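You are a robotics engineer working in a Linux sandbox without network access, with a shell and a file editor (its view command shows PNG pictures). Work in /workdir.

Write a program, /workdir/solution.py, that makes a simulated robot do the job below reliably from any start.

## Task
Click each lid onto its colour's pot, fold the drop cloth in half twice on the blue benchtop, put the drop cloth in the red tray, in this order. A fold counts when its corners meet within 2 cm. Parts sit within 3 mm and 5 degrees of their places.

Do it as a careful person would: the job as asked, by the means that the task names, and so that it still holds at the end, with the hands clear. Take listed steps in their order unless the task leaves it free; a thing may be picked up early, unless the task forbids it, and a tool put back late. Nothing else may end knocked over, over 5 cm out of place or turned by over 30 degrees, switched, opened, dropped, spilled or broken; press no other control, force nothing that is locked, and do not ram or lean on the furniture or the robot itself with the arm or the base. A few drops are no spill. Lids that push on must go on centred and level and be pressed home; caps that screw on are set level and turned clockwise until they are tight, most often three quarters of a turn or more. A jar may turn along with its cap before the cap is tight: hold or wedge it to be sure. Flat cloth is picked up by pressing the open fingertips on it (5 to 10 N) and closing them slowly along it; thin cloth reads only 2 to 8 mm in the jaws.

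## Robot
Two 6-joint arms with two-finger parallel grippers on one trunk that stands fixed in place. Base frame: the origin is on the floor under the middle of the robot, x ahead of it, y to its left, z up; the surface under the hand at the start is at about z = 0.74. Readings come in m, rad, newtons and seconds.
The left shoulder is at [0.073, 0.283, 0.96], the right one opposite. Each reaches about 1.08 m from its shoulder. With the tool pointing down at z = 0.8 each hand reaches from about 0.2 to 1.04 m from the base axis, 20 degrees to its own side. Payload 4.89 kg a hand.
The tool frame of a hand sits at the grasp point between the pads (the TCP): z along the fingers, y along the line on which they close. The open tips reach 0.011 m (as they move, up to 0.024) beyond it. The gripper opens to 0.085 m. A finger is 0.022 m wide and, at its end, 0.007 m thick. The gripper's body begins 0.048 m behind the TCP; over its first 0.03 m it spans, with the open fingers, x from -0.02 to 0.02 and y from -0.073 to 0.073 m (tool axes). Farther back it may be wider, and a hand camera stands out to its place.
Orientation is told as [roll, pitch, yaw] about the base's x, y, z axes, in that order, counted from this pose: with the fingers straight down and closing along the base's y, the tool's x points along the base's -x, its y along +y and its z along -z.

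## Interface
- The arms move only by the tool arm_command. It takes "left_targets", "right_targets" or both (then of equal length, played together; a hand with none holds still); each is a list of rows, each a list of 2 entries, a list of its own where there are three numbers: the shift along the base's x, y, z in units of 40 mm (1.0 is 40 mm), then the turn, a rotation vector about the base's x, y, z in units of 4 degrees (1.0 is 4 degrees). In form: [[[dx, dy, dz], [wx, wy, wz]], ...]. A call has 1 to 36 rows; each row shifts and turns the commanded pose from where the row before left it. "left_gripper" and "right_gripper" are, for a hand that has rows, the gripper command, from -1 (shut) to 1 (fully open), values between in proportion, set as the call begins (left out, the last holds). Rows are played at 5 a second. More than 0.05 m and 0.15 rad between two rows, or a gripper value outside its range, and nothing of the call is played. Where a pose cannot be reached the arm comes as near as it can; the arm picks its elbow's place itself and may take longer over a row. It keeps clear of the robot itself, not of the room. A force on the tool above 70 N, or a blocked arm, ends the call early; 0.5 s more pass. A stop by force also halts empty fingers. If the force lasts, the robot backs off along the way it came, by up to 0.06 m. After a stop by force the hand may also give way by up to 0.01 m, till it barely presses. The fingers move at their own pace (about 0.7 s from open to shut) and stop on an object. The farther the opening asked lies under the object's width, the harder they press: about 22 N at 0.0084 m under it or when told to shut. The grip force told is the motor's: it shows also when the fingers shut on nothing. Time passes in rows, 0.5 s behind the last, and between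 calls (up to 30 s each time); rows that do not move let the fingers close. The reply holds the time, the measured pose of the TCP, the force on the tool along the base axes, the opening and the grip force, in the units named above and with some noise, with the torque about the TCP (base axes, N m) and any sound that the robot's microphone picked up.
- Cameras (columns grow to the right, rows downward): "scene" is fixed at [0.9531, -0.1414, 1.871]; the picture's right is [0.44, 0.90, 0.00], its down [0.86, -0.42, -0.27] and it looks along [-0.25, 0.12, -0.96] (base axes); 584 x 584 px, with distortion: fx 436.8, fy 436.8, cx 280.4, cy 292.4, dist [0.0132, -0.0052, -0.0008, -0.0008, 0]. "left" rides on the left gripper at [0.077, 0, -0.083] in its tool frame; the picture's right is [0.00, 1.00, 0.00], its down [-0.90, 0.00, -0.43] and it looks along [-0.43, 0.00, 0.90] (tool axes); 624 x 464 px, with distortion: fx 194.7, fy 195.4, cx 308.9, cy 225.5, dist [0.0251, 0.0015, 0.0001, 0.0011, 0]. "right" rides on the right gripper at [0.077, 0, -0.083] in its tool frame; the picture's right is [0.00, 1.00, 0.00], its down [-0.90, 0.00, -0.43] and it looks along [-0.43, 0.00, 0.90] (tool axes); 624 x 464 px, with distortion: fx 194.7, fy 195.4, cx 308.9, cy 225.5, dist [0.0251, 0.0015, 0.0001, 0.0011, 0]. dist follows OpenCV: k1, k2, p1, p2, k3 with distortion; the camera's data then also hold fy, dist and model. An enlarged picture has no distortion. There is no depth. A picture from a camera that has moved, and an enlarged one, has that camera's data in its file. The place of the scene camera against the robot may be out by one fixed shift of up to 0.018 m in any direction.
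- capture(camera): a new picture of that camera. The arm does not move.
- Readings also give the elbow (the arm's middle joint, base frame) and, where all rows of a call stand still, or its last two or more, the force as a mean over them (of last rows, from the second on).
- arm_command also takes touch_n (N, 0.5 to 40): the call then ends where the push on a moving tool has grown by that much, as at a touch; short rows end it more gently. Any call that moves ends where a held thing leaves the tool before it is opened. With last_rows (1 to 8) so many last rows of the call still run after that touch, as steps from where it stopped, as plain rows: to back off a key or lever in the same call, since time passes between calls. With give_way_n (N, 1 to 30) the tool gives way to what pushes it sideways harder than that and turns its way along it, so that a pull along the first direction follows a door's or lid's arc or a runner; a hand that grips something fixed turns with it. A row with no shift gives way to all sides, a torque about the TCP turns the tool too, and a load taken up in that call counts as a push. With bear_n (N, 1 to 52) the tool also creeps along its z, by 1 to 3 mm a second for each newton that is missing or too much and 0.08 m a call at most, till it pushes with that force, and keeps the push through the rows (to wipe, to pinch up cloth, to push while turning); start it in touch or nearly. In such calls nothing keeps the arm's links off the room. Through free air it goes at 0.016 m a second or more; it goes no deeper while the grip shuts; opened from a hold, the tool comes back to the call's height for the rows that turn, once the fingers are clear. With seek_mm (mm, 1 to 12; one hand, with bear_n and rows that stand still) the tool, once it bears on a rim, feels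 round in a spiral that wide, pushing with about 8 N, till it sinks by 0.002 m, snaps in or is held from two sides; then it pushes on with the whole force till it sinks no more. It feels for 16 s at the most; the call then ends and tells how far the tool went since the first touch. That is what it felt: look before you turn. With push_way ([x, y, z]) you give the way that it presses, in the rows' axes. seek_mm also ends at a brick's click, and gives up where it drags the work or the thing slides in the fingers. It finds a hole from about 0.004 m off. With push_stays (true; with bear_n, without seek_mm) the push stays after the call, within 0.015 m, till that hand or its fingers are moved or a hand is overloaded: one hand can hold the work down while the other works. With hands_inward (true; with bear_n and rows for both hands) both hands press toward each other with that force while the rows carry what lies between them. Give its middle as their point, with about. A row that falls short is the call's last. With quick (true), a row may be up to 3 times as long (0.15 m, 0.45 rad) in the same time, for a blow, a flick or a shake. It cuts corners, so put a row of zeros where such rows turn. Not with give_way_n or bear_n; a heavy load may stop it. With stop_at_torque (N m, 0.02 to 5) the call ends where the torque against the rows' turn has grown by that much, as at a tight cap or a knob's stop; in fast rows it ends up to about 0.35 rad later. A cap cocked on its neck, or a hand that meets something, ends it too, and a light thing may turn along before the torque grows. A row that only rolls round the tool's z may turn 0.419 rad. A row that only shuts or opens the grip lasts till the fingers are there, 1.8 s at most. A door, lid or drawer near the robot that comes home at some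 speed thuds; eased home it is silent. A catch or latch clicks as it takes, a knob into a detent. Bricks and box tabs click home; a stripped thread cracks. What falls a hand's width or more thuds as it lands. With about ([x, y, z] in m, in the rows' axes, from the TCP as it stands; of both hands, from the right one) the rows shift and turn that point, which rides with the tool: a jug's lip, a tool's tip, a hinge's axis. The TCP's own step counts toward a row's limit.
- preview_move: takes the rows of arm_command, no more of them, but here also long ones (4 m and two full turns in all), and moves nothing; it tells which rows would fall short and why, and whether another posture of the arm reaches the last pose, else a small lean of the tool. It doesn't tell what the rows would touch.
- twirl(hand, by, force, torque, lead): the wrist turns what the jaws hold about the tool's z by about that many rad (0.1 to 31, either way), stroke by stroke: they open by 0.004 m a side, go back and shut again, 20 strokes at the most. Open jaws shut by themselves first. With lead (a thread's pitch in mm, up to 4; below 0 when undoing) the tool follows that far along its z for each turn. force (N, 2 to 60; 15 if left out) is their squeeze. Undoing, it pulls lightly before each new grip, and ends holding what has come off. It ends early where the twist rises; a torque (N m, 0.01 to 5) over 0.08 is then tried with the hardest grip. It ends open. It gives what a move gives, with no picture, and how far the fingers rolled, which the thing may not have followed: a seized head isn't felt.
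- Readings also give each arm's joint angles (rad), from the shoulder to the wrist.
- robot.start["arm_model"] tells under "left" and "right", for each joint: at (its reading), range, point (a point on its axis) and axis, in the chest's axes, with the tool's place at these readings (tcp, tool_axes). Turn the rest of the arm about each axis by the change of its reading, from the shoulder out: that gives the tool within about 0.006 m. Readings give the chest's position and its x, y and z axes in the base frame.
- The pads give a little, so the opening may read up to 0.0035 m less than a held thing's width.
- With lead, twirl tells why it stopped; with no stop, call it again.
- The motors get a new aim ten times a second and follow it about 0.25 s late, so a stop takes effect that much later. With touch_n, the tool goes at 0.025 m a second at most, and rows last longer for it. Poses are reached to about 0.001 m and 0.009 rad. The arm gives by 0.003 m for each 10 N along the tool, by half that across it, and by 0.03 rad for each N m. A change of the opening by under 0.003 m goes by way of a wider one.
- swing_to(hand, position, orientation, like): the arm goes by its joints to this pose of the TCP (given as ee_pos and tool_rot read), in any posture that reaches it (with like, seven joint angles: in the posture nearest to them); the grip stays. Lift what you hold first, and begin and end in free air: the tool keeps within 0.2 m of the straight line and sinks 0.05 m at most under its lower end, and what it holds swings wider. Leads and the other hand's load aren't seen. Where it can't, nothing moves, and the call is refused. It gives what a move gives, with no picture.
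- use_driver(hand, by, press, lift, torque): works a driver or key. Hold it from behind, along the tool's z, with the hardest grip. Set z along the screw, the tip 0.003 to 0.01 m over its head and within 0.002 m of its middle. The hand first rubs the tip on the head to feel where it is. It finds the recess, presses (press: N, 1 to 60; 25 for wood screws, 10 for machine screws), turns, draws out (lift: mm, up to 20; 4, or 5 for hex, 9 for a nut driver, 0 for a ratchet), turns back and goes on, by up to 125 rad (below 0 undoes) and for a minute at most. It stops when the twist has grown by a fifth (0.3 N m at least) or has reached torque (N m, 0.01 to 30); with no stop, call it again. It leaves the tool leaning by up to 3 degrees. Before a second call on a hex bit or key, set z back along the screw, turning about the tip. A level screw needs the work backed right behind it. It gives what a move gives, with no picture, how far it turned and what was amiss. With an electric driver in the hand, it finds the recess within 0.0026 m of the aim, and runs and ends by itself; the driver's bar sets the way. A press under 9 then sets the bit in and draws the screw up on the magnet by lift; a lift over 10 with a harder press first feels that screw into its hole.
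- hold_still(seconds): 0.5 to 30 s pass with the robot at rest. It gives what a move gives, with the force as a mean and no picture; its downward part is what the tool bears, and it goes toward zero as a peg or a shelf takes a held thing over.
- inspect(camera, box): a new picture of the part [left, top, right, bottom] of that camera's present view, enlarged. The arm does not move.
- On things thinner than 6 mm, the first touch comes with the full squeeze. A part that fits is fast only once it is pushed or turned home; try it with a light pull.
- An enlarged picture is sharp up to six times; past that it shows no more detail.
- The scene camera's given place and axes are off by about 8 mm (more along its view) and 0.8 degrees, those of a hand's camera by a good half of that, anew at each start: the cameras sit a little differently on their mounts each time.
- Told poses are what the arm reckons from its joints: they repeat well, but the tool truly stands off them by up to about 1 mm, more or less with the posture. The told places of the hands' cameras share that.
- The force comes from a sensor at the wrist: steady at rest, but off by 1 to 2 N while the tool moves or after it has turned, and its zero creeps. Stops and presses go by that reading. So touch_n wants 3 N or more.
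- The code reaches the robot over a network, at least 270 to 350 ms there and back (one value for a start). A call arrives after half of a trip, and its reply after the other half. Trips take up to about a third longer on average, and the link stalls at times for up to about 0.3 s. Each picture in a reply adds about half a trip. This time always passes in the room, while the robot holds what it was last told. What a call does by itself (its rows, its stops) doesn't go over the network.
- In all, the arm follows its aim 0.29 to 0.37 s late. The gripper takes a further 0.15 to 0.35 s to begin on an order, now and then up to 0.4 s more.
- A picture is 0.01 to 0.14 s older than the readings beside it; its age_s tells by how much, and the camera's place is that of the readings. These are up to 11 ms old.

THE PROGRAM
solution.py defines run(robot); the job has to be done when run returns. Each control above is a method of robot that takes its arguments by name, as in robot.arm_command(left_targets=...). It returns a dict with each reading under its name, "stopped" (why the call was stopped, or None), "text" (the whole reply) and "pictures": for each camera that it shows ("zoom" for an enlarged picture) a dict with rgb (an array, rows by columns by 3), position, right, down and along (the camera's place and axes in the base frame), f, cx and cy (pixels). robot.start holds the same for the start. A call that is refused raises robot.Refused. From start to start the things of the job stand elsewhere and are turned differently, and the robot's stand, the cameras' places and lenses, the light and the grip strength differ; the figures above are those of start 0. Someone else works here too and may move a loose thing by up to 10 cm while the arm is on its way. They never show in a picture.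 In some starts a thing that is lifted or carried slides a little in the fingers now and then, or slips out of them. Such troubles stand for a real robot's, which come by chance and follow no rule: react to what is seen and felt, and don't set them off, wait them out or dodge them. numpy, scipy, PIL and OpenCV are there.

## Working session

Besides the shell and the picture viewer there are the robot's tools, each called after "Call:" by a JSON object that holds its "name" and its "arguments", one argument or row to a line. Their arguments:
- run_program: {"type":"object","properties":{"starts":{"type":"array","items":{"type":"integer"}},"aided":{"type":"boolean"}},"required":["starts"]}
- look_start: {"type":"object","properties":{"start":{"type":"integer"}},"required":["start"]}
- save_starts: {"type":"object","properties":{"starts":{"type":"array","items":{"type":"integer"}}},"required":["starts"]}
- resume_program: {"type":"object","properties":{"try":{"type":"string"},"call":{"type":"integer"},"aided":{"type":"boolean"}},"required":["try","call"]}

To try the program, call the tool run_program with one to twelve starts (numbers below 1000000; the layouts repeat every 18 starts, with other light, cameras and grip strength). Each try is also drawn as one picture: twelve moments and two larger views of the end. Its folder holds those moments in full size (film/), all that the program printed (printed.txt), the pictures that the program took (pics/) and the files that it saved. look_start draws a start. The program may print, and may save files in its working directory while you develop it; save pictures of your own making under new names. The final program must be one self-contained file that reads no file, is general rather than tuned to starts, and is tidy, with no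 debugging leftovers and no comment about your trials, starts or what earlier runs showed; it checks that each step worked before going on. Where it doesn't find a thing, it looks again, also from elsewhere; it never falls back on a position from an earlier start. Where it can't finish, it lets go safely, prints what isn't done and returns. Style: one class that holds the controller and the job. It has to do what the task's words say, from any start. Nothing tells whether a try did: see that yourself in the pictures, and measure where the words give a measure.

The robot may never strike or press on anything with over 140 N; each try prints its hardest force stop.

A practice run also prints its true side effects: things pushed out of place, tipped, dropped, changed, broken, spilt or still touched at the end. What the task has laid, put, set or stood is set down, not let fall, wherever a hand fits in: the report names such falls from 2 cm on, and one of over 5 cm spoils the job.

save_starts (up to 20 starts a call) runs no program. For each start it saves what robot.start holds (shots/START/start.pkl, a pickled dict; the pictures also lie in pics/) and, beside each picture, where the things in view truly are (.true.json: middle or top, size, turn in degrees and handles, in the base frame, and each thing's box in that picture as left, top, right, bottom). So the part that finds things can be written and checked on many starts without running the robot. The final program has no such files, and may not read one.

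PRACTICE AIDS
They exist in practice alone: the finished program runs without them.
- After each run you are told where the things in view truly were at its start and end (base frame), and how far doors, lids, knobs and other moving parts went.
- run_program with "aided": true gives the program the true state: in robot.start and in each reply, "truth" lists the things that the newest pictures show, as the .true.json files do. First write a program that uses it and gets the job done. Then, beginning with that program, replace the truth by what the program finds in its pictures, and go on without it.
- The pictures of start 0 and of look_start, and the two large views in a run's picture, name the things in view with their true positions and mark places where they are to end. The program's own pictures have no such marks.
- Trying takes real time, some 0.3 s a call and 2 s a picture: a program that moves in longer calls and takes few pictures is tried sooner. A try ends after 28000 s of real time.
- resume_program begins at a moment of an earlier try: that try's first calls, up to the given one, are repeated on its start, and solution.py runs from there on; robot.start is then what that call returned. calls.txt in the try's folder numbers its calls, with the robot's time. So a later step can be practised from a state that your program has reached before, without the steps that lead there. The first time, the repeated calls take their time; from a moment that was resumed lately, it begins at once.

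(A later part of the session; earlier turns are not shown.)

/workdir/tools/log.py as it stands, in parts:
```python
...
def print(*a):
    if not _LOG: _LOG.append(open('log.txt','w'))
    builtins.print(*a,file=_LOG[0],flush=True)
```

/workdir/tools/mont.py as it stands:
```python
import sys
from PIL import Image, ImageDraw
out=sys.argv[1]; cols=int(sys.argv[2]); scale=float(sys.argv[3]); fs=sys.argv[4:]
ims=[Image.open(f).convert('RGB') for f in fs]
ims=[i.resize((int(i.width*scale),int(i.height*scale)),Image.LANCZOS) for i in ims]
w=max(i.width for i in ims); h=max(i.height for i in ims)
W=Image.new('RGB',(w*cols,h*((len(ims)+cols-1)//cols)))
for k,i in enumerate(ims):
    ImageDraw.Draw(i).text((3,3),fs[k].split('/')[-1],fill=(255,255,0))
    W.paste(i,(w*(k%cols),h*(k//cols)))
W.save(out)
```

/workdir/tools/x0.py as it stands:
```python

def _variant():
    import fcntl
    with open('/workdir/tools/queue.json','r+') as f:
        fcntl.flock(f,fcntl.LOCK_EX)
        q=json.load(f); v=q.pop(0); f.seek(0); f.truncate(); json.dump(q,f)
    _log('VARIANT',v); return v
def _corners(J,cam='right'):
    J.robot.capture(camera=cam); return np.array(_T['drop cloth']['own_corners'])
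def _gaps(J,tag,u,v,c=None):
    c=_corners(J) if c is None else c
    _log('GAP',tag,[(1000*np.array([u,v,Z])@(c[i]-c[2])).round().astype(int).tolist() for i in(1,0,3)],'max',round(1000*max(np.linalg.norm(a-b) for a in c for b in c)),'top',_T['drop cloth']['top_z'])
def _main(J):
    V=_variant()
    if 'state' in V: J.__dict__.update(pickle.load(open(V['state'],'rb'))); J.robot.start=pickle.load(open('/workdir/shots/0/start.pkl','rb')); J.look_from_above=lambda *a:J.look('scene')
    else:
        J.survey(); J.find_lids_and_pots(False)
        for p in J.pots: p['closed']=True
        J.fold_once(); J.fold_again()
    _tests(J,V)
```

Call:
{"name": "run_program", "arguments": {
  "starts": [1000,1001,1002,1003,1004,1005,1006,1007,1008,1009,1010,1011]
}}

```text
start 1000: the program ran to its end; ended at 529 s after 275 calls; force stops 0; side effects: none; picture: runs/041_start1000/film.png
truly, at the start (base frame, m): red pot lid middle [0.843, 0.256, 0.746], turned -10.0 degrees; orange pot lid middle [0.772, 0.198, 0.746], turned -2.0 degrees; yellow pot lid middle [0.763, 0.435, 0.746], turned -83.0 degrees; green pot lid middle [0.847, 0.441, 0.746], turned 105.0 degrees; blue pot lid middle [0.959, 0.529, 0.746], turned -135.0 degrees; purple pot lid middle [0.711, 0.19, 0.746], turned -4.0 degrees; pink pot lid middle [0.739, 0.508, 0.746], turned -122.0 degrees; black pot lid middle [0.864, 0.357, 0.746], turned -118.0 degrees; drop cloth middle [0.917, -0.023, 0.741], its own corners [[0.755, 0.166, 0.741], [0.78, -0.23, 0.741], [1.077, -0.208, 0.741], [1.052, 0.179, 0.741]], 100% lying open; blue benchtop top [1.035, 0.0, 0.74], turned 0.0 degrees; cloth tray top [0.886, -0.409, 0.744], turned -81.0 degrees
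truly, at the end (base frame, m): red pot lid middle [0.936, 0.422, 0.774], turned -10.0 degrees; orange pot lid middle [0.936, 0.362, 0.774], turned 48.0 degrees; yellow pot lid middle [0.937, 0.302, 0.774], turned -81.0 degrees; green pot lid middle [0.937, 0.242, 0.774], turned 104.0 degrees; blue pot lid middle [0.996, 0.422, 0.774], turned -140.0 degrees; purple pot lid middle [0.996, 0.362, 0.774], turned -4.0 degrees; pink pot lid middle [0.997, 0.302, 0.774], turned -121.0 degrees; black pot lid middle [0.997, 0.242, 0.774], turned -118.0 degrees; drop cloth middle [0.873, -0.401, 0.747], its own corners [[0.768, -0.344, 0.751], [0.765, -0.346, 0.746], [0.767, -0.349, 0.745], [0.772, -0.344, 0.752]], 26% lying open; blue benchtop top [1.035, 0.0, 0.74], turned 0.0 degrees; cloth tray top [0.886, -0.409, 0.744], turned -81.0 degrees
The lids are on, and the cloth lies folded twice in the tray.

start 1001: the program ran to its end; ended at 500 s after 256 calls; force stops 0; side effects: none; picture: runs/041_start1001/film.png
truly, at the start (base frame, m): red pot lid middle [0.76, 0.223, 0.746], turned 19.0 degrees; orange pot lid middle [0.807, 0.299, 0.746], turned -18.0 degrees; yellow pot lid middle [0.677, 0.225, 0.746], turned -80.0 degrees; green pot lid middle [0.687, 0.435, 0.746], turned -104.0 degrees; blue pot lid middle [0.664, 0.297, 0.746], turned -4.0 degrees; purple pot lid middle [0.744, 0.308, 0.746], turned -179.0 degrees; pink pot lid middle [0.785, 0.443, 0.746], turned -18.0 degrees; black pot lid middle [0.789, 0.529, 0.746], turned 45.0 degrees; drop cloth middle [0.85, -0.028, 0.741], its own corners [[0.687, 0.16, 0.741], [0.715, -0.236, 0.741], [1.011, -0.212, 0.741], [0.984, 0.174, 0.741]], 100% lying open; blue benchtop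 top [0.985, 0.0, 0.74], turned 0.0 degrees; cloth tray top [0.845, -0.408, 0.744], turned -114.0 degrees
truly, at the end (base frame, m): red pot lid middle [0.886, 0.425, 0.774], turned 20.0 degrees; orange pot lid middle [0.886, 0.365, 0.774], turned -18.0 degrees; yellow pot lid middle [0.886, 0.305, 0.774], turned -79.0 degrees; green pot lid middle [0.886, 0.245, 0.774], turned -104.0 degrees; blue pot lid middle [0.946, 0.425, 0.774], turned -4.0 degrees; purple pot lid middle [0.946, 0.365, 0.774], turned -180.0 degrees; pink pot lid middle [0.946, 0.305, 0.774], turned -17.0 degrees; black pot lid middle [0.946, 0.245, 0.774], turned 45.0 degrees; drop cloth middle [0.84, -0.401, 0.747], its own corners [[0.786, -0.296, 0.749], [0.788, -0.291, 0.747], [0.785, -0.293, 0.745], [0.79, -0.299, 0.752]], 26% lying open; blue benchtop top [0.985, 0.0, 0.74], turned 0.0 degrees; cloth tray top [0.845, -0.408, 0.744], turned -114.0 degrees
The lids are on, and the cloth lies folded twice in the tray.

start 1002: the program ran to its end; ended at 447 s after 233 calls; force stops 0; side effects: none; picture: runs/041_start1002/film.png
truly, at the start (base frame, m): red pot lid middle [0.695, 0.322, 0.746], turned -108.0 degrees; orange pot lid middle [0.636, 0.142, 0.746], turned -159.0 degrees; yellow pot lid middle [0.665, 0.409, 0.746], turned -71.0 degrees; green pot lid middle [0.711, 0.251, 0.746], turned -22.0 degrees; blue pot lid middle [0.634, 0.214, 0.746], turned 66.0 degrees; purple pot lid middle [0.71, 0.105, 0.746], turned -48.0 degrees; pink pot lid middle [0.93, 0.445, 0.746], turned 13.0 degrees; black pot lid middle [0.63, 0.28, 0.746], turned -4.0 degrees; drop cloth middle [0.764, -0.133, 0.741], its own corners [[0.592, 0.047, 0.741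], [0.639, -0.348, 0.741], [0.934, -0.309, 0.741], [0.887, 0.076, 0.741]], 100% lying open; blue benchtop top [0.935, -0.1, 0.74], turned 0.0 degrees; cloth tray top [0.875, -0.538, 0.744], turned -99.0 degrees; paint pot set middle [0.865, 0.235, 0.758], turned -90.0 degrees
truly, at the end (base frame, m): red pot lid middle [0.839, 0.319, 0.774], turned -117.0 degrees; orange pot lid middle [0.84, 0.259, 0.774], turned -157.0 degrees; yellow pot lid middle [0.841, 0.199, 0.774], turned -70.0 degrees; green pot lid middle [0.841, 0.139, 0.774], turned -23.0 degrees; blue pot lid middle [0.899, 0.32, 0.774], turned 117.0 degrees; purple pot lid middle [0.9, 0.26, 0.774], turned -17.0 degrees; pink pot lid middle [0.901, 0.2, 0.774], turned 14.0 degrees; black pot lid middle [0.901, 0.14, 0.774], turned -4.0 degrees; drop cloth middle [0.87, -0.533, 0.747], its own corners [[0.79, -0.448, 0.75], [0.789, -0.443, 0.747], [0.788, -0.443, 0.745], [0.795, -0.448, 0.753]], 27% lying open; blue benchtop top [0.935, -0.1, 0.74], turned 0.0 degrees; cloth tray top [0.875, -0.538, 0.744], turned -99.0 degrees
The lids are on, and the cloth lies folded twice in the tray.

start 1003: the program ran to its end; ended at 456 s after 233 calls; force stops 0; side effects: none; picture: runs/041_start1003/film.png
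truly, at the start (base frame, m): red pot lid middle [0.615, 0.26, 0.746], turned -79.0 degrees; orange pot lid middle [0.63, 0.364, 0.746], turned -10.0 degrees; yellow pot lid middle [0.632, 0.433, 0.746], turned 131.0 degrees; green pot lid middle [0.631, 0.529, 0.746], turned 51.0 degrees; blue pot lid middle [0.739, 0.294, 0.746], turned -99.0 degrees; purple pot lid middle [0.707, 0.2, 0.746], turned 118.0 degrees; pink pot lid middle [0.727, 0.376, 0.746], turned -140.0 degrees; black pot lid middle [0.775, 0.532, 0.746], turned 120.0 degrees; drop cloth middle [0.786, -0.043, 0.741], its own corners [[0.622, 0.144, 0.741], [0.652, -0.252, 0.741], [0.948, -0.227, 0.741], [0.919, 0.16, 0.741]], 100% lying open; blue benchtop top [0.935, 0.0, 0.74], turned 0.0 degrees; cloth tray top [0.896, -0.389, 0.744], turned -111.0 degrees; paint pot set middle [0.865, 0.335, 0.758], turned -90.0 degrees
truly, at the end (base frame, m): red pot lid middle [0.836, 0.424, 0.774], turned -80.0 degrees; orange pot lid middle [0.836, 0.364, 0.774], turned -50.0 degrees; yellow pot lid middle [0.836, 0.304, 0.774], turned 132.0 degrees; green pot lid middle [0.836, 0.244, 0.774], turned 50.0 degrees; blue pot lid middle [0.896, 0.424, 0.774], turned -99.0 degrees; purple pot lid middle [0.896, 0.364, 0.774], turned 118.0 degrees; pink pot lid middle [0.896, 0.304, 0.774], turned -140.0 degrees; black pot lid middle [0.896, 0.244, 0.774], turned 120.0 degrees; drop cloth middle [0.883, -0.378, 0.751], its own corners [[0.822, -0.276, 0.749], [0.825, -0.281, 0.747], [0.81, -0.285, 0.745], [0.826, -0.277, 0.75]], 26% lying open; blue benchtop top [0.935, 0.0, 0.74], turned 0.0 degrees; cloth tray top [0.894, -0.388, 0.744], turned -111.0 degrees
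The lids are on, and the cloth lies folded twice in the tray.

start 1004: the program ran to its end; ended at 435 s after 233 calls; force stops 0; side effects: none; picture: runs/041_start1004/film.png
truly, at the start (base frame, m): red pot lid middle [0.742, 0.259, 0.746], turned 114.0 degrees; orange pot lid middle [0.763, 0.097, 0.746], turned 101.0 degrees; yellow pot lid middle [0.658, 0.442, 0.746], turned -97.0 degrees; green pot lid middle [0.741, 0.189, 0.746], turned 13.0 degrees; blue pot lid middle [0.64, 0.093, 0.746], turned 123.0 degrees; purple pot lid middle [0.65, 0.207, 0.746], turned 177.0 degrees; pink pot lid middle [0.733, 0.358, 0.746], turned -9.0 degrees; black pot lid middle [0.659, 0.317, 0.746], turned -163.0 degrees; drop cloth middle [0.826, -0.143, 0.741], its own corners [[0.664, 0.045, 0.741], [0.69, -0.351, 0.741], [0.987, -0.328, 0.741], [0.96, 0.059, 0.741]], 100% lying open; blue benchtop top [0.935, -0.1, 0.74], turned 0.0 degrees; cloth tray top [0.842, -0.507, 0.744], turned -88.0 degrees; paint pot set middle [0.865, 0.235, 0.758], turned -90.0 degrees
truly, at the end (base frame, m): red pot lid middle [0.837, 0.328, 0.774], turned 154.0 degrees; orange pot lid middle [0.837, 0.268, 0.774], turned 101.0 degrees; yellow pot lid middle [0.837, 0.208, 0.774], turned -97.0 degrees; green pot lid middle [0.838, 0.149, 0.774], turned 14.0 degrees; blue pot lid middle [0.897, 0.329, 0.774], turned 123.0 degrees; purple pot lid middle [0.897, 0.269, 0.774], turned 178.0 degrees; pink pot lid middle [0.897, 0.209, 0.774], turned -8.0 degrees; black pot lid middle [0.898, 0.149, 0.774], turned -162.0 degrees; drop cloth middle [0.829, -0.503, 0.748], its own corners [[0.732, -0.434, 0.749], [0.732, -0.431, 0.747], [0.732, -0.433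, 0.745], [0.732, -0.444, 0.751]], 26% lying open; blue benchtop top [0.935, -0.1, 0.74], turned 0.0 degrees; cloth tray top [0.842, -0.507, 0.744], turned -88.0 degrees
The lids are on, and the cloth lies folded twice in the tray.

start 1005: the program ran to its end; ended at 498 s after 255 calls; force stops 0; side effects: none; picture: runs/041_start1005/film.png
truly, at the start (base frame, m): red pot lid middle [0.674, 0.118, 0.746], turned 93.0 degrees; orange pot lid middle [0.615, 0.143, 0.746], turned -4.0 degrees; yellow pot lid middle [0.648, 0.213, 0.746], turned -69.0 degrees; green pot lid middle [0.607, 0.009, 0.746], turned 169.0 degrees; blue pot lid middle [0.76, 0.204, 0.746], turned 113.0 degrees; purple pot lid middle [0.744, 0.104, 0.746], turned 33.0 degrees; pink pot lid middle [0.685, 0.421, 0.746], turned 78.0 degrees; black pot lid middle [0.701, 0.3, 0.746], turned 46.0 degrees; drop cloth middle [0.809, -0.193, 0.741], its own corners [[0.642, -0.009, 0.741], [0.678, -0.404, 0.741], [0.974, -0.374, 0.741], [0.938, 0.013, 0.741]], 100% lying open; blue benchtop top [0.935, -0.15, 0.74], turned 0.0 degrees; cloth tray top [0.853, -0.557, 0.744], turned -88.0 degrees; paint pot set middle [0.865, 0.185, 0.758], turned -90.0 degrees
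truly, at the end (base frame, m): red pot lid middle [0.841, 0.267, 0.774], turned 93.0 degrees; orange pot lid middle [0.841, 0.207, 0.774], turned -4.0 degrees; yellow pot lid middle [0.842, 0.147, 0.774], turned -69.0 degrees; green pot lid middle [0.842, 0.087, 0.774], turned 169.0 degrees; blue pot lid middle [0.901, 0.267, 0.774], turned 112.0 degrees; purple pot lid middle [0.901, 0.207, 0.774], turned 34.0 degrees; pink pot lid middle [0.902, 0.147, 0.774], turned 78.0 degrees; black pot lid middle [0.902, 0.087, 0.774], turned 46.0 degrees; drop cloth middle [0.849, -0.558, 0.748], its own corners [[0.757, -0.486, 0.748], [0.759, -0.481, 0.747], [0.753, -0.484, 0.745], [0.763, -0.485, 0.752]], 26% lying open; blue benchtop top [0.935, -0.15, 0.74], turned 0.0 degrees; cloth tray top [0.853, -0.557, 0.744], turned -88.0 degrees
The lids are on, and the cloth lies folded twice in the tray.

start 1006: the program ran to its end; ended at 452 s after 242 calls; force stops 0; side effects: none; picture: runs/041_start1006/film.png
truly, at the start (base frame, m): red pot lid middle [0.755, 0.17, 0.746], turned 15.0 degrees; orange pot lid middle [0.613, 0.212, 0.746], turned -37.0 degrees; yellow pot lid middle [0.673, 0.071, 0.746], turned -12.0 degrees; green pot lid middle [0.853, 0.376, 0.746], turned 32.0 degrees; blue pot lid middle [0.65, 0.139, 0.746], turned -169.0 degrees; purple pot lid middle [0.747, 0.067, 0.746], turned 25.0 degrees; pink pot lid middle [0.677, 0.398, 0.746], turned 114.0 degrees; black pot lid middle [0.771, 0.346, 0.746], turned 65.0 degrees; drop cloth middle [0.784, -0.201, 0.741], its own corners [[0.62, -0.014, 0.741], [0.65, -0.41, 0.741], [0.946, -0.384, 0.741], [0.917, 0.002, 0.741]], 100% lying open; blue benchtop top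 [0.935, -0.15, 0.74], turned 0.0 degrees; cloth tray top [0.762, -0.546, 0.744], turned -91.0 degrees; red tray middle [0.762, -0.546, 0.755], turned -91.0 degrees
truly, at the end (base frame, m): red pot lid middle [0.835, 0.276, 0.774], turned 22.0 degrees; orange pot lid middle [0.835, 0.216, 0.774], turned -37.0 degrees; yellow pot lid middle [0.835, 0.156, 0.774], turned -23.0 degrees; green pot lid middle [0.835, 0.096, 0.774], turned 32.0 degrees; blue pot lid middle [0.895, 0.276, 0.774], turned -174.0 degrees; purple pot lid middle [0.895, 0.216, 0.774], turned 25.0 degrees; pink pot lid middle [0.895, 0.156, 0.774], turned 114.0 degrees; black pot lid middle [0.895, 0.096, 0.774], turned 65.0 degrees; drop cloth middle [0.751, -0.541, 0.747], its own corners [[0.656, -0.469, 0.748], [0.655, -0.468, 0.746], [0.655, -0.471, 0.745], [0.659, -0.474, 0.752]], 26% lying open; blue benchtop top [0.935, -0.15, 0.74], turned 0.0 degrees; cloth tray top [0.763, -0.546, 0.744], turned -91.0 degrees; red tray middle [0.763, -0.546, 0.755], turned -91.0 degrees
The lids are on, and the cloth lies folded twice in the tray.

start 1007: the program ran to its end; ended at 437 s after 238 calls; force stops 0; side effects: none; picture: runs/041_start1007/film.png
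truly, at the start (base frame, m): red pot lid middle [0.703, 0.392, 0.746], turned -44.0 degrees; orange pot lid middle [0.669, 0.252, 0.746], turned 4.0 degrees; yellow pot lid middle [0.617, 0.329, 0.746], turned 27.0 degrees; green pot lid middle [0.866, 0.49, 0.746], turned 170.0 degrees; blue pot lid middle [0.617, 0.458, 0.746], turned 9.0 degrees; purple pot lid middle [0.61, 0.232, 0.746], turned -93.0 degrees; pink pot lid middle [0.695, 0.148, 0.746], turned -22.0 degrees; black pot lid middle [0.688, 0.321, 0.746], turned 22.0 degrees; drop cloth middle [0.86, -0.08, 0.741], its own corners [[0.703, 0.113, 0.741], [0.718, -0.284, 0.741], [1.015, -0.269, 0.741], [1.0, 0.118, 0.741]], 100% lying open; blue benchtop top [0.935, -0.05, 0.74], turned 0.0 degrees; cloth tray top [0.788, -0.458, 0.744], turned -91.0 degrees; paint pot set middle [0.865, 0.285, 0.758], turned -90.0 degrees
truly, at the end (base frame, m): red pot lid middle [0.834, 0.378, 0.774], turned -45.0 degrees; orange pot lid middle [0.834, 0.318, 0.774], turned 14.0 degrees; yellow pot lid middle [0.834, 0.258, 0.774], turned 27.0 degrees; green pot lid middle [0.834, 0.198, 0.774], turned 172.0 degrees; blue pot lid middle [0.894, 0.378, 0.774], turned 9.0 degrees; purple pot lid middle [0.894, 0.318, 0.774], turned -96.0 degrees; pink pot lid middle [0.894, 0.258, 0.774], turned 8.0 degrees; black pot lid middle [0.894, 0.198, 0.774], turned 23.0 degrees; drop cloth middle [0.774, -0.452, 0.748], its own corners [[0.677, -0.382, 0.749], [0.675, -0.382, 0.747], [0.678, -0.385, 0.745], [0.677, -0.395, 0.751]], 26% lying open; blue benchtop top [0.935, -0.05, 0.74], turned 0.0 degrees; cloth tray top [0.788, -0.458, 0.744], turned -91.0 degrees
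The lids are on, and the cloth lies folded twice in the tray.

start 1008: the program ran to its end; ended at 448 s after 238 calls; force stops 0; side effects: none; picture: runs/041_start1008/film.png
truly, at the start (base frame, m): red pot lid middle [0.819, 0.471, 0.746], turned -1.0 degrees; orange pot lid middle [0.697, 0.293, 0.746], turned 41.0 degrees; yellow pot lid middle [0.697, 0.366, 0.746], turned -90.0 degrees; green pot lid middle [0.643, 0.457, 0.746], turned 13.0 degrees; blue pot lid middle [0.675, 0.161, 0.746], turned -11.0 degrees; purple pot lid middle [0.75, 0.219, 0.746], turned -176.0 degrees; pink pot lid middle [0.603, 0.186, 0.746], turned -2.0 degrees; black pot lid middle [0.613, 0.299, 0.746], turned 55.0 degrees; drop cloth middle [0.773, -0.071, 0.741], its own corners [[0.633, 0.135, 0.741], [0.614, -0.262, 0.741], [0.911, -0.273, 0.741], [0.93, 0.115, 0.741]], 100% lying open; blue benchtop top [0.935, -0.05, 0.74], turned 0.0 degrees; cloth tray top [0.765, -0.428, 0.744], turned -79.0 degrees; red tray middle [0.765, -0.428, 0.755], turned -79.0 degrees; paint pot set middle [0.865, 0.285, 0.758], turned -90.0 degrees
truly, at the end (base frame, m): red pot lid middle [0.836, 0.375, 0.774], turned -1.0 degrees; orange pot lid middle [0.835, 0.315, 0.774], turned 43.0 degrees; yellow pot lid middle [0.835, 0.255, 0.774], turned -90.0 degrees; green pot lid middle [0.835, 0.195, 0.774], turned 13.0 degrees; blue pot lid middle [0.896, 0.374, 0.774], turned 69.0 degrees; purple pot lid middle [0.895, 0.314, 0.774], turned -176.0 degrees; pink pot lid middle [0.895, 0.254, 0.774], turned -2.0 degrees; black pot lid middle [0.895, 0.194, 0.774], turned 55.0 degrees; drop cloth middle [0.751, -0.425, 0.748], its own corners [[0.646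, -0.37, 0.748], [0.644, -0.371, 0.746], [0.644, -0.375, 0.745], [0.647, -0.381, 0.75]], 26% lying open; blue benchtop top [0.935, -0.05, 0.74], turned 0.0 degrees; cloth tray top [0.765, -0.428, 0.744], turned -79.0 degrees
The lids are on, and the cloth lies folded twice in the tray.

start 1009: the program ran to its end; ended at 467 s after 251 calls; force stops 0; side effects: none; picture: runs/041_start1009/film.png
truly, at the start (base frame, m): red pot lid middle [0.741, 0.264, 0.746], turned 4.0 degrees; orange pot lid middle [0.611, 0.209, 0.746], turned -29.0 degrees; yellow pot lid middle [0.692, 0.331, 0.746], turned -31.0 degrees; green pot lid middle [0.667, 0.42, 0.746], turned -95.0 degrees; blue pot lid middle [0.74, 0.511, 0.746], turned -67.0 degrees; purple pot lid middle [0.765, 0.349, 0.746], turned -170.0 degrees; pink pot lid middle [0.822, 0.455, 0.746], turned 171.0 degrees; black pot lid middle [0.596, 0.325, 0.746], turned -121.0 degrees; drop cloth middle [0.79, -0.09, 0.741], its own corners [[0.638, 0.107, 0.741], [0.643, -0.29, 0.741], [0.94, -0.283, 0.741], [0.935, 0.105, 0.741]], 100% lying open; blue benchtop top [0.935, -0.05, 0.74], turned 0.0 degrees; cloth tray top [0.901, -0.447, 0.744], turned -88.0 degrees; paint pot set middle [0.865, 0.285, 0.758], turned -90.0 degrees
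truly, at the end (base frame, m): red pot lid middle [0.834, 0.38, 0.774], turned 6.0 degrees; orange pot lid middle [0.834, 0.32, 0.774], turned -28.0 degrees; yellow pot lid middle [0.834, 0.26, 0.774], turned -31.0 degrees; green pot lid middle [0.833, 0.2, 0.774], turned -95.0 degrees; blue pot lid middle [0.894, 0.38, 0.774], turned -67.0 degrees; purple pot lid middle [0.894, 0.32, 0.774], turned -170.0 degrees; pink pot lid middle [0.894, 0.26, 0.774], turned -139.0 degrees; black pot lid middle [0.893, 0.2, 0.774], turned -121.0 degrees; drop cloth middle [0.888, -0.444, 0.747], its own corners [[0.791, -0.375, 0.75], [0.792, -0.37, 0.746], [0.792, -0.374, 0.745], [0.795, -0.376, 0.753]], 26% lying open; blue benchtop top [0.935, -0.05, 0.74], turned 0.0 degrees; cloth tray top [0.901, -0.447, 0.744], turned -88.0 degrees
The lids are on, and the cloth lies folded twice in the tray.

start 1010: the program ran to its end; ended at 444 s after 233 calls; force stops 0; side effects: none; picture: runs/041_start1010/film.png
truly, at the start (base frame, m): red pot lid middle [0.639, 0.242, 0.746], turned -157.0 degrees; orange pot lid middle [0.628, 0.095, 0.746], turned -38.0 degrees; yellow pot lid middle [0.73, 0.422, 0.746], turned 99.0 degrees; green pot lid middle [0.717, 0.207, 0.746], turned -4.0 degrees; blue pot lid middle [0.673, 0.307, 0.746], turned 178.0 degrees; purple pot lid middle [0.757, 0.108, 0.746], turned 43.0 degrees; pink pot lid middle [0.751, 0.289, 0.746], turned -94.0 degrees; black pot lid middle [0.608, 0.177, 0.746], turned 8.0 degrees; drop cloth middle [0.8, -0.178, 0.741], its own corners [[0.637, 0.01, 0.741], [0.665, -0.386, 0.741], [0.961, -0.362, 0.741], [0.934, 0.024, 0.741]], 100% lying open; blue benchtop top [0.935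, -0.15, 0.74], turned 0.0 degrees; cloth tray top [0.89, -0.566, 0.744], turned -109.0 degrees; paint pot set middle [0.865, 0.185, 0.758], turned -90.0 degrees
truly, at the end (base frame, m): red pot lid middle [0.834, 0.276, 0.774], turned -157.0 degrees; orange pot lid middle [0.834, 0.216, 0.774], turned -38.0 degrees; yellow pot lid middle [0.835, 0.156, 0.774], turned 100.0 degrees; green pot lid middle [0.835, 0.096, 0.774], turned -3.0 degrees; blue pot lid middle [0.894, 0.276, 0.774], turned 178.0 degrees; purple pot lid middle [0.894, 0.216, 0.774], turned 45.0 degrees; pink pot lid middle [0.895, 0.156, 0.774], turned -94.0 degrees; black pot lid middle [0.895, 0.096, 0.774], turned 7.0 degrees; drop cloth middle [0.884, -0.551, 0.747], its own corners [[0.816, -0.453, 0.749], [0.817, -0.452, 0.747], [0.817, -0.455, 0.745], [0.822, -0.455, 0.752]], 26% lying open; blue benchtop top [0.935, -0.15, 0.74], turned 0.0 degrees; cloth tray top [0.89, -0.566, 0.744], turned -109.0 degrees
The lids are on, and the cloth lies folded twice in the tray.

start 1011: the program ran to its end; ended at 571 s after 295 calls; force stops 0; side effects: none; picture: runs/041_start1011/film.png
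truly, at the start (base frame, m): red pot lid middle [0.689, 0.402, 0.746], turned 82.0 degrees; orange pot lid middle [0.714, 0.278, 0.746], turned -178.0 degrees; yellow pot lid middle [0.73, 0.563, 0.746], turned 91.0 degrees; green pot lid middle [0.81, 0.42, 0.746], turned 16.0 degrees; blue pot lid middle [0.893, 0.595, 0.746], turned 149.0 degrees; purple pot lid middle [0.81, 0.294, 0.746], turned 0.0 degrees; pink pot lid middle [0.78, 0.498, 0.746], turned -158.0 degrees; black pot lid middle [0.658, 0.166, 0.746], turned 108.0 degrees; drop cloth middle [0.863, 0.008, 0.741], its own corners [[0.706, 0.201, 0.741], [0.721, -0.196, 0.741], [1.018, -0.181, 0.741], [1.003, 0.206, 0.741]], 100% lying open; blue benchtop top [0.985, 0.05, 0.74], turned 0.0 degrees; cloth tray top [0.959, -0.366, 0.744], turned -94.0 degrees; paint pot set middle [0.915, 0.385, 0.758], turned -90.0 degrees
truly, at the end (base frame, m): red pot lid middle [0.893, 0.472, 0.774], turned 87.0 degrees; orange pot lid middle [0.894, 0.412, 0.774], turned -177.0 degrees; yellow pot lid middle [0.894, 0.352, 0.774], turned 97.0 degrees; green pot lid middle [0.895, 0.292, 0.774], turned 16.0 degrees; blue pot lid middle [0.953, 0.472, 0.774], turned 150.0 degrees; purple pot lid middle [0.954, 0.412, 0.774], turned 0.0 degrees; pink pot lid middle [0.954, 0.352, 0.774], turned -153.0 degrees; black pot lid middle [0.955, 0.292, 0.774], turned 108.0 degrees; drop cloth middle [0.949, -0.364, 0.748], its own corners [[0.857, -0.287, 0.749], [0.867, -0.278, 0.747], [0.862, -0.281, 0.745], [0.866, -0.284, 0.753]], 26% lying open; blue benchtop top [0.985, 0.05, 0.74], turned 0.0 degrees; cloth tray top [0.959, -0.366, 0.744], turned -94.0 degrees
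The lids are on, and the cloth lies folded twice in the tray.
```

```bash
cd /workdir && ls runs/041_start1003 && python3 - <<'E'
import numpy as np, itertools
C={1000:[[0.768,-0.344,0.751],[0.765,-0.346,0.746],[0.767,-0.349,0.745],[0.772,-0.344,0.752]],
1001:[[0.786,-0.296,0.749],[0.788,-0.291,0.747],[0.785,-0.293,0.745],[0.79,-0.299,0.752]],
1002:[[0.79,-0.448,0.75],[0.789,-0.443,0.747],[0.788,-0.443,0.745],[0.795,-0.448,0.753]],
1003:[[0.822,-0.276,0.749],[0.825,-0.281,0.747],[0.81,-0.285,0.745],[0.826,-0.277,0.75]],
1004:[[0.732,-0.434,0.749],[0.732,-0.431,0.747],[0.732,-0.433,0.745],[0.732,-0.444,0.751]],
1005:[[0.757,-0.486,0.748],[0.759,-0.481,0.747],[0.753,-0.484,0.745],[0.763,-0.485,0.752]],
1006:[[0.656,-0.469,0.748],[0.655,-0.468,0.746],[0.655,-0.471,0.745],[0.659,-0.474,0.752]],
1007:[[0.677,-0.382,0.749],[0.675,-0.382,0.747],[0.678,-0.385,0.745],[0.677,-0.395,0.751]],
1008:[[0.646,-0.37,0.748],[0.644,-0.371,0.746],[0.644,-0.375,0.745],[0.647,-0.381,0.75]],
1009:[[0.791,-0.375,0.75],[0.792,-0.37,0.746],[0.792,-0.374,0.745],[0.795,-0.376,0.753]],
1010:[[0.816,-0.453,0.749],[0.817,-0.452,0.747],[0.817,-0.455,0.745],[0.822,-0.455,0.752]],
1011:[[0.857,-0.287,0.749],[0.867,-0.278,0.747],[0.862,-0.281,0.745],[0.866,-0.284,0.753]]}
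for s,c in C.items():
    c=np.array(c); print(s, round(1000*max(np.linalg.norm(a-b) for a,b in itertools.combinations(c,2)),1), end='; ')
E
echo; head -5 runs/041_start1003/calls.txt | cut -c1-200; grep -c "left the tool" runs/041_*/calls.txt; ./py tools/mont.py /tmp/m.png 4 0.6 $(for d in runs/041_*; do ls $d/pics/*zoom.png | tail -1; done)
```

```text
calls.txt
film
film.png
pics
printed.txt
solution.py
1000 9.9; 1001 10.5; 1002 11.7; 1003 18.6; 1004 13.6; 1005 12.2; 1006 9.4; 1007 13.7; 1008 11.2; 1009 9.7; 1010 8.6; 1011 13.6; 
1 3.7 s arm_command
2 4.0 s capture
3 4.6 s capture
4 5.2 s inspect
5 5.8 s preview_move
runs/041_start1000/calls.txt:0
runs/041_start1001/calls.txt:0
runs/041_start1002/calls.txt:0
runs/041_start1003/calls.txt:0
runs/041_start1004/calls.txt:0
runs/041_start1005/calls.txt:0
runs/041_start1006/calls.txt:0
runs/041_start1007/calls.txt:0
runs/041_start1008/calls.txt:0
runs/041_start1009/calls.txt:0
runs/041_start1010/calls.txt:0
runs/041_start1011/calls.txt:0
```

View /tmp/m.png

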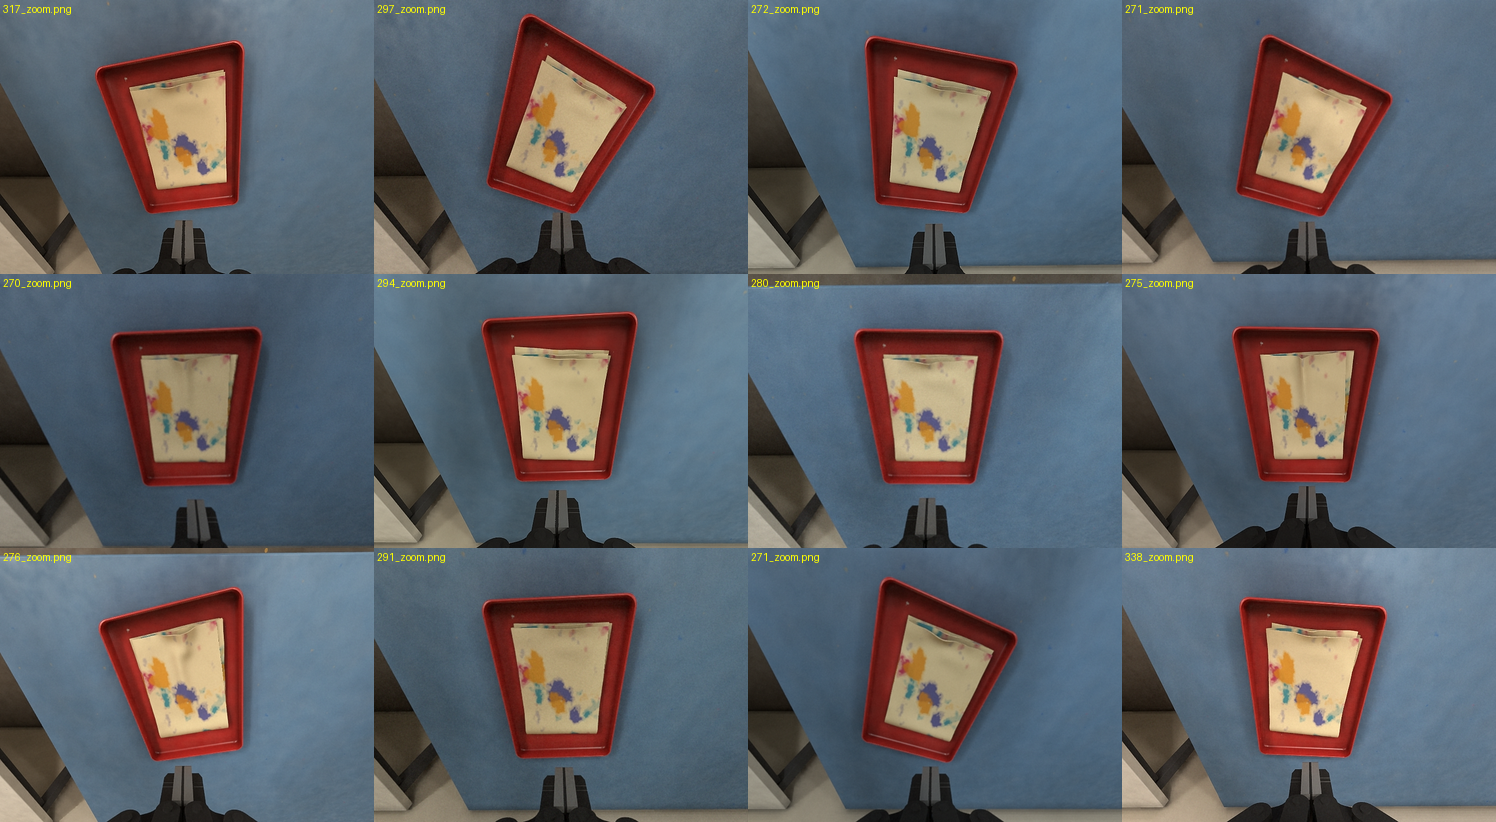

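View /workdir/runs/041_start1003/film.png

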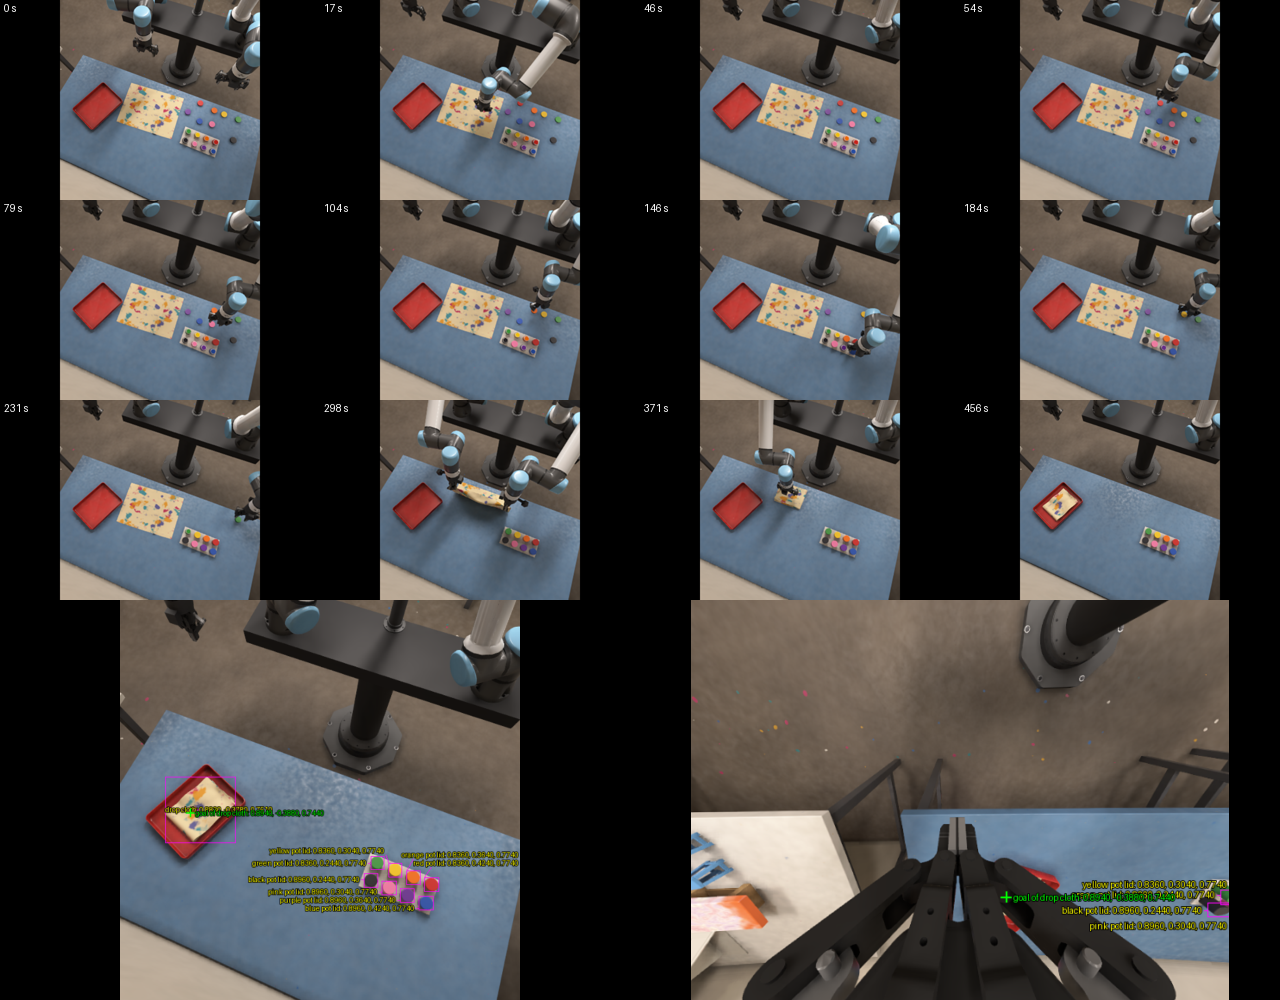

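```bash
cd /workdir && for r in 040_start246 039_start235 040_start247; do echo == $r; awk '/=> scoop/{f=1} f' runs/$r/log.txt | cut -c1-190 | head -16; done; cat tools/x0.py tools/x3.py; cat tools/queue.json | head -c 600
```

```text
== 040_start246
=> scoop None 
206 413.7  r n20 [0.6561, -0.1328, 1.0161] F[-1.8, -4.0, 3.0] g42 op 0.0039 
208 422.4  r n36 [0.9556, -0.5324, 1.0128] F[-1.1, -4.6, 4.2] g41 op 0.0039 
209 424.0  r n3 [0.9698, -0.5556, 1.0133] F[-1.1, -4.4, 3.8] g42 op 0.0039 
210 capture right CLOTH [[983, -516, 273], [983, -508, 259], [982, -513, 262], [993, -518, 270]] top 1.013
=> find_tray [[0.7192, -0.6214], [0.7519, -0.4141], [1.0288, -0.4578], [0.9961, -0.6651]] 
217 433.8  r n28 [0.7798, -0.4937, 0.7894] F[-2.2, -4.3, 3.2] g42 op 0.0039 
218 435.4  r n1 [0.7798, -0.4938, 0.7894] F[-2.5, -4.2, 3.3] g0 op 0.0160 
219 437.7  r n3 [0.7602, -0.4914, 0.7972] F[-1.4, -3.9, 3.2] g0 op 0.0361 
220 439.6  r n4 [0.7598, -0.4913, 0.8572] F[-2.2, -4.4, 3.3] g0 op 0.0361 
222 445.1  r n17 [0.8421, -0.5391, 1.0129] F[-1.1, -0.1, -0.4] g34 op 0.0000 
223 inspect right CLOTH [[781, -451, 8], [790, -446, 5], [776, -453, 5], [790, -450, 12]] top 0.767
=> find_cloth [[0.7518, -0.5903], [0.781, -0.4423], [0.9831, -0.4861], [0.9484, -0.64]] 
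224 449.1  r n9 [0.7964, -0.4821, 0.8074] F[-0.3, -1.3, 1.9] g0 op 0.0400 
225 450.7  r n3 [0.7964, -0.4822, 0.8077] F[-0.3, -1.3, 2.0] g0 op 0.0400 
226 452.7  r n5 [0.7962, -0.4822, 0.7742] F[-0.5, -1.7, 3.1] g0 op 0.0400 
== 039_start235
=> scoop None 
206 380.6  r n20 [0.6544, -0.1079, 1.0114] F[1.0, -1.0, 0.2] g35 op 0.0040 
208 388.8  r n35 [0.9843, -0.444, 1.0078] F[1.3, -1.1, 0.5] g35 op 0.0040 
209 capture right CLOTH [[982, -398, 266], [972, -408, 257], [970, -411, 254], [998, -400, 269]] top 1.009
=> find_tray [[0.7645, -0.546], [0.7645, -0.34], [1.0385, -0.34], [1.0385, -0.546]] 
216 397.6  r n28 [0.8049, -0.4169, 0.7894] F[1.7, -1.8, 1.4] g35 op 0.0040 
217 399.1  r n1 [0.8045, -0.4161, 0.7894] F[1.8, -1.7, 1.3] g0 op 0.0160 
218 400.6  r n3 [0.7843, -0.4164, 0.7978] F[1.8, -1.5, 1.1] g0 op 0.0360 
219 402.3  r n4 [0.7845, -0.4164, 0.8574] F[1.8, -1.3, 0.6] g0 op 0.0360 
221 407.3  r n16 [0.8704, -0.4435, 1.0133] F[0.1, -0.2, 0.0] g28 op 0.0000 
222 inspect right CLOTH [[792, -373, 19], [791, -384, 10], [788, -385, 11], [799, -370, 23]] top 0.772
=> find_cloth [[0.7887, -0.5156], [0.7951, -0.3622], [0.9929, -0.3672], [0.9903, -0.5247]] 
223 411.2  r n9 [0.8143, -0.4031, 0.8081] F[-0.3, 0.0, 0.3] g0 op 0.0400 
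224 412.7  r n3 [0.8144, -0.4033, 0.8082] F[-0.2, 0.3, 0.4] g0 op 0.0400 
225 414.6  r n5 [0.8147, -0.4032, 0.7739] F[0.1, 0.0, 0.2] g0 op 0.0400 
226 415.9 {'bear_n': 12.4} r n2 [0.8157, -0.4035, 0.7705] F[-2.8, -0.2, 12.9] g2 op 0.0404 
== 040_start247
=> scoop None 
206 412.3  r n20 [0.6548, -0.0329, 1.0125] F[3.9, 3.7, 3.0] g37 op 0.0040 
208 420.9  r n36 [0.9677, -0.4107, 1.0084] F[5.0, 3.6, 3.3] g37 op 0.0040 
209 422.4  r n2 [0.9762, -0.4215, 1.0086] F[5.6, 4.1, 3.2] g37 op 0.0040 
210 capture right CLOTH [[987, -380, 257], [980, -383, 250], [978, -386, 254], [1003, -384, 263]] top 1.003
=> find_tray [[0.7298, -0.4308], [0.808, -0.2385], [1.0639, -0.3425], [0.9857, -0.5348]] 
217 432.0  r n28 [0.817, -0.3237, 0.7879] F[4.7, 3.7, 4.2] g37 op 0.0040 
218 433.6  r n1 [0.817, -0.3237, 0.7879] F[4.6, 3.7, 4.2] g0 op 0.0160 
219 435.3  r n3 [0.7984, -0.3165, 0.7955] F[4.7, 3.9, 4.2] g0 op 0.0360 
220 437.2  r n4 [0.7983, -0.3165, 0.8555] F[4.5, 3.8, 3.8] g0 op 0.0360 
222 443.0  r n19 [0.8659, -0.3858, 1.0115] F[-0.2, 1.0, -0.2] g30 op 0.0000 
223 inspect right CLOTH [[830, -277, 8], [828, -277, 6], [827, -280, 5], [835, -278, 12]] top 0.759
=> find_cloth [[0.7752, -0.4138], [0.8308, -0.2694], [1.0219, -0.3469], [0.9618, -0.4917]] 
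224 447.2  r n9 [0.8371, -0.3148, 0.8058] F[1.7, 1.9, 0.6] g0 op 0.0400 
225 448.6  r n2 [0.8376, -0.316, 0.8083] F[2.0, 1.6, 0.6] g0 op 0.0400 
226 450.3  r n3 [0.8376, -0.3159, 0.8082] F[2.1, 1.7, 0.5] g0 op 0.0400 

def _variant():
    import fcntl
    with open('/workdir/tools/queue.json','r+') as f:
        q=json.load(f); v=q.pop(0); f.seek(0); f.truncate(); json.dump(q,f)
    _log('VARIANT',v); return v
def _corners(J,cam='right'):
    J.robot.capture(camera=cam); return np.array(_T['drop cloth']['own_corners'])
def _gaps(J,tag,u,v,c=None):
    c=_corners(J) if c is None else c
    _log('GAP',tag,[(1000*np.array([u,v,Z])@(c[i]-c[2])).round().astype(int).tolist() for i in(1,0,3)],'max',round(1000*max(np.linalg.norm(a-b) for a in c for b in c)),'top',_T['drop cloth']['top_z'])
def _main(J):
    V=_variant()
    if 'state' in V: J.__dict__.update(pickle.load(open(V['state'],'rb'))); J.robot.start=pickle.load(open('/workdir/shots/0/start.pkl','rb')); J.look_from_above=lambda *a:J.look('scene')
    else:
        J.survey(); J.find_lids_and_pots(False)
        for p in J.pots: p['closed']=True
        J.fold_once(); J.fold_again()
    _tests(J,V)

def _main(J):
    K.update(_variant()); J.survey(); J.find_lids_and_pots(False)
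    for p in J.pots: p['closed']=True
    J.handle_cloth()
[{"run": "032_start19", "call": 35, "step": "fold_once"}]
```

```bash
cd /workdir && ls runs/041_start1003/pics/*.png | tail -9; ./py tools/mont.py /tmp/m.png 3 0.85 $(ls runs/041_start1003/pics/*.png | tail -6)
```

```text
runs/041_start1003/pics/189_zoom.png
runs/041_start1003/pics/199_zoom.png
runs/041_start1003/pics/203_right.png
runs/041_start1003/pics/211_right.png
runs/041_start1003/pics/225_zoom.png
runs/041_start1003/pics/236_zoom.png
runs/041_start1003/pics/248_right.png
runs/041_start1003/pics/261_zoom.png
runs/041_start1003/pics/271_zoom.png
```

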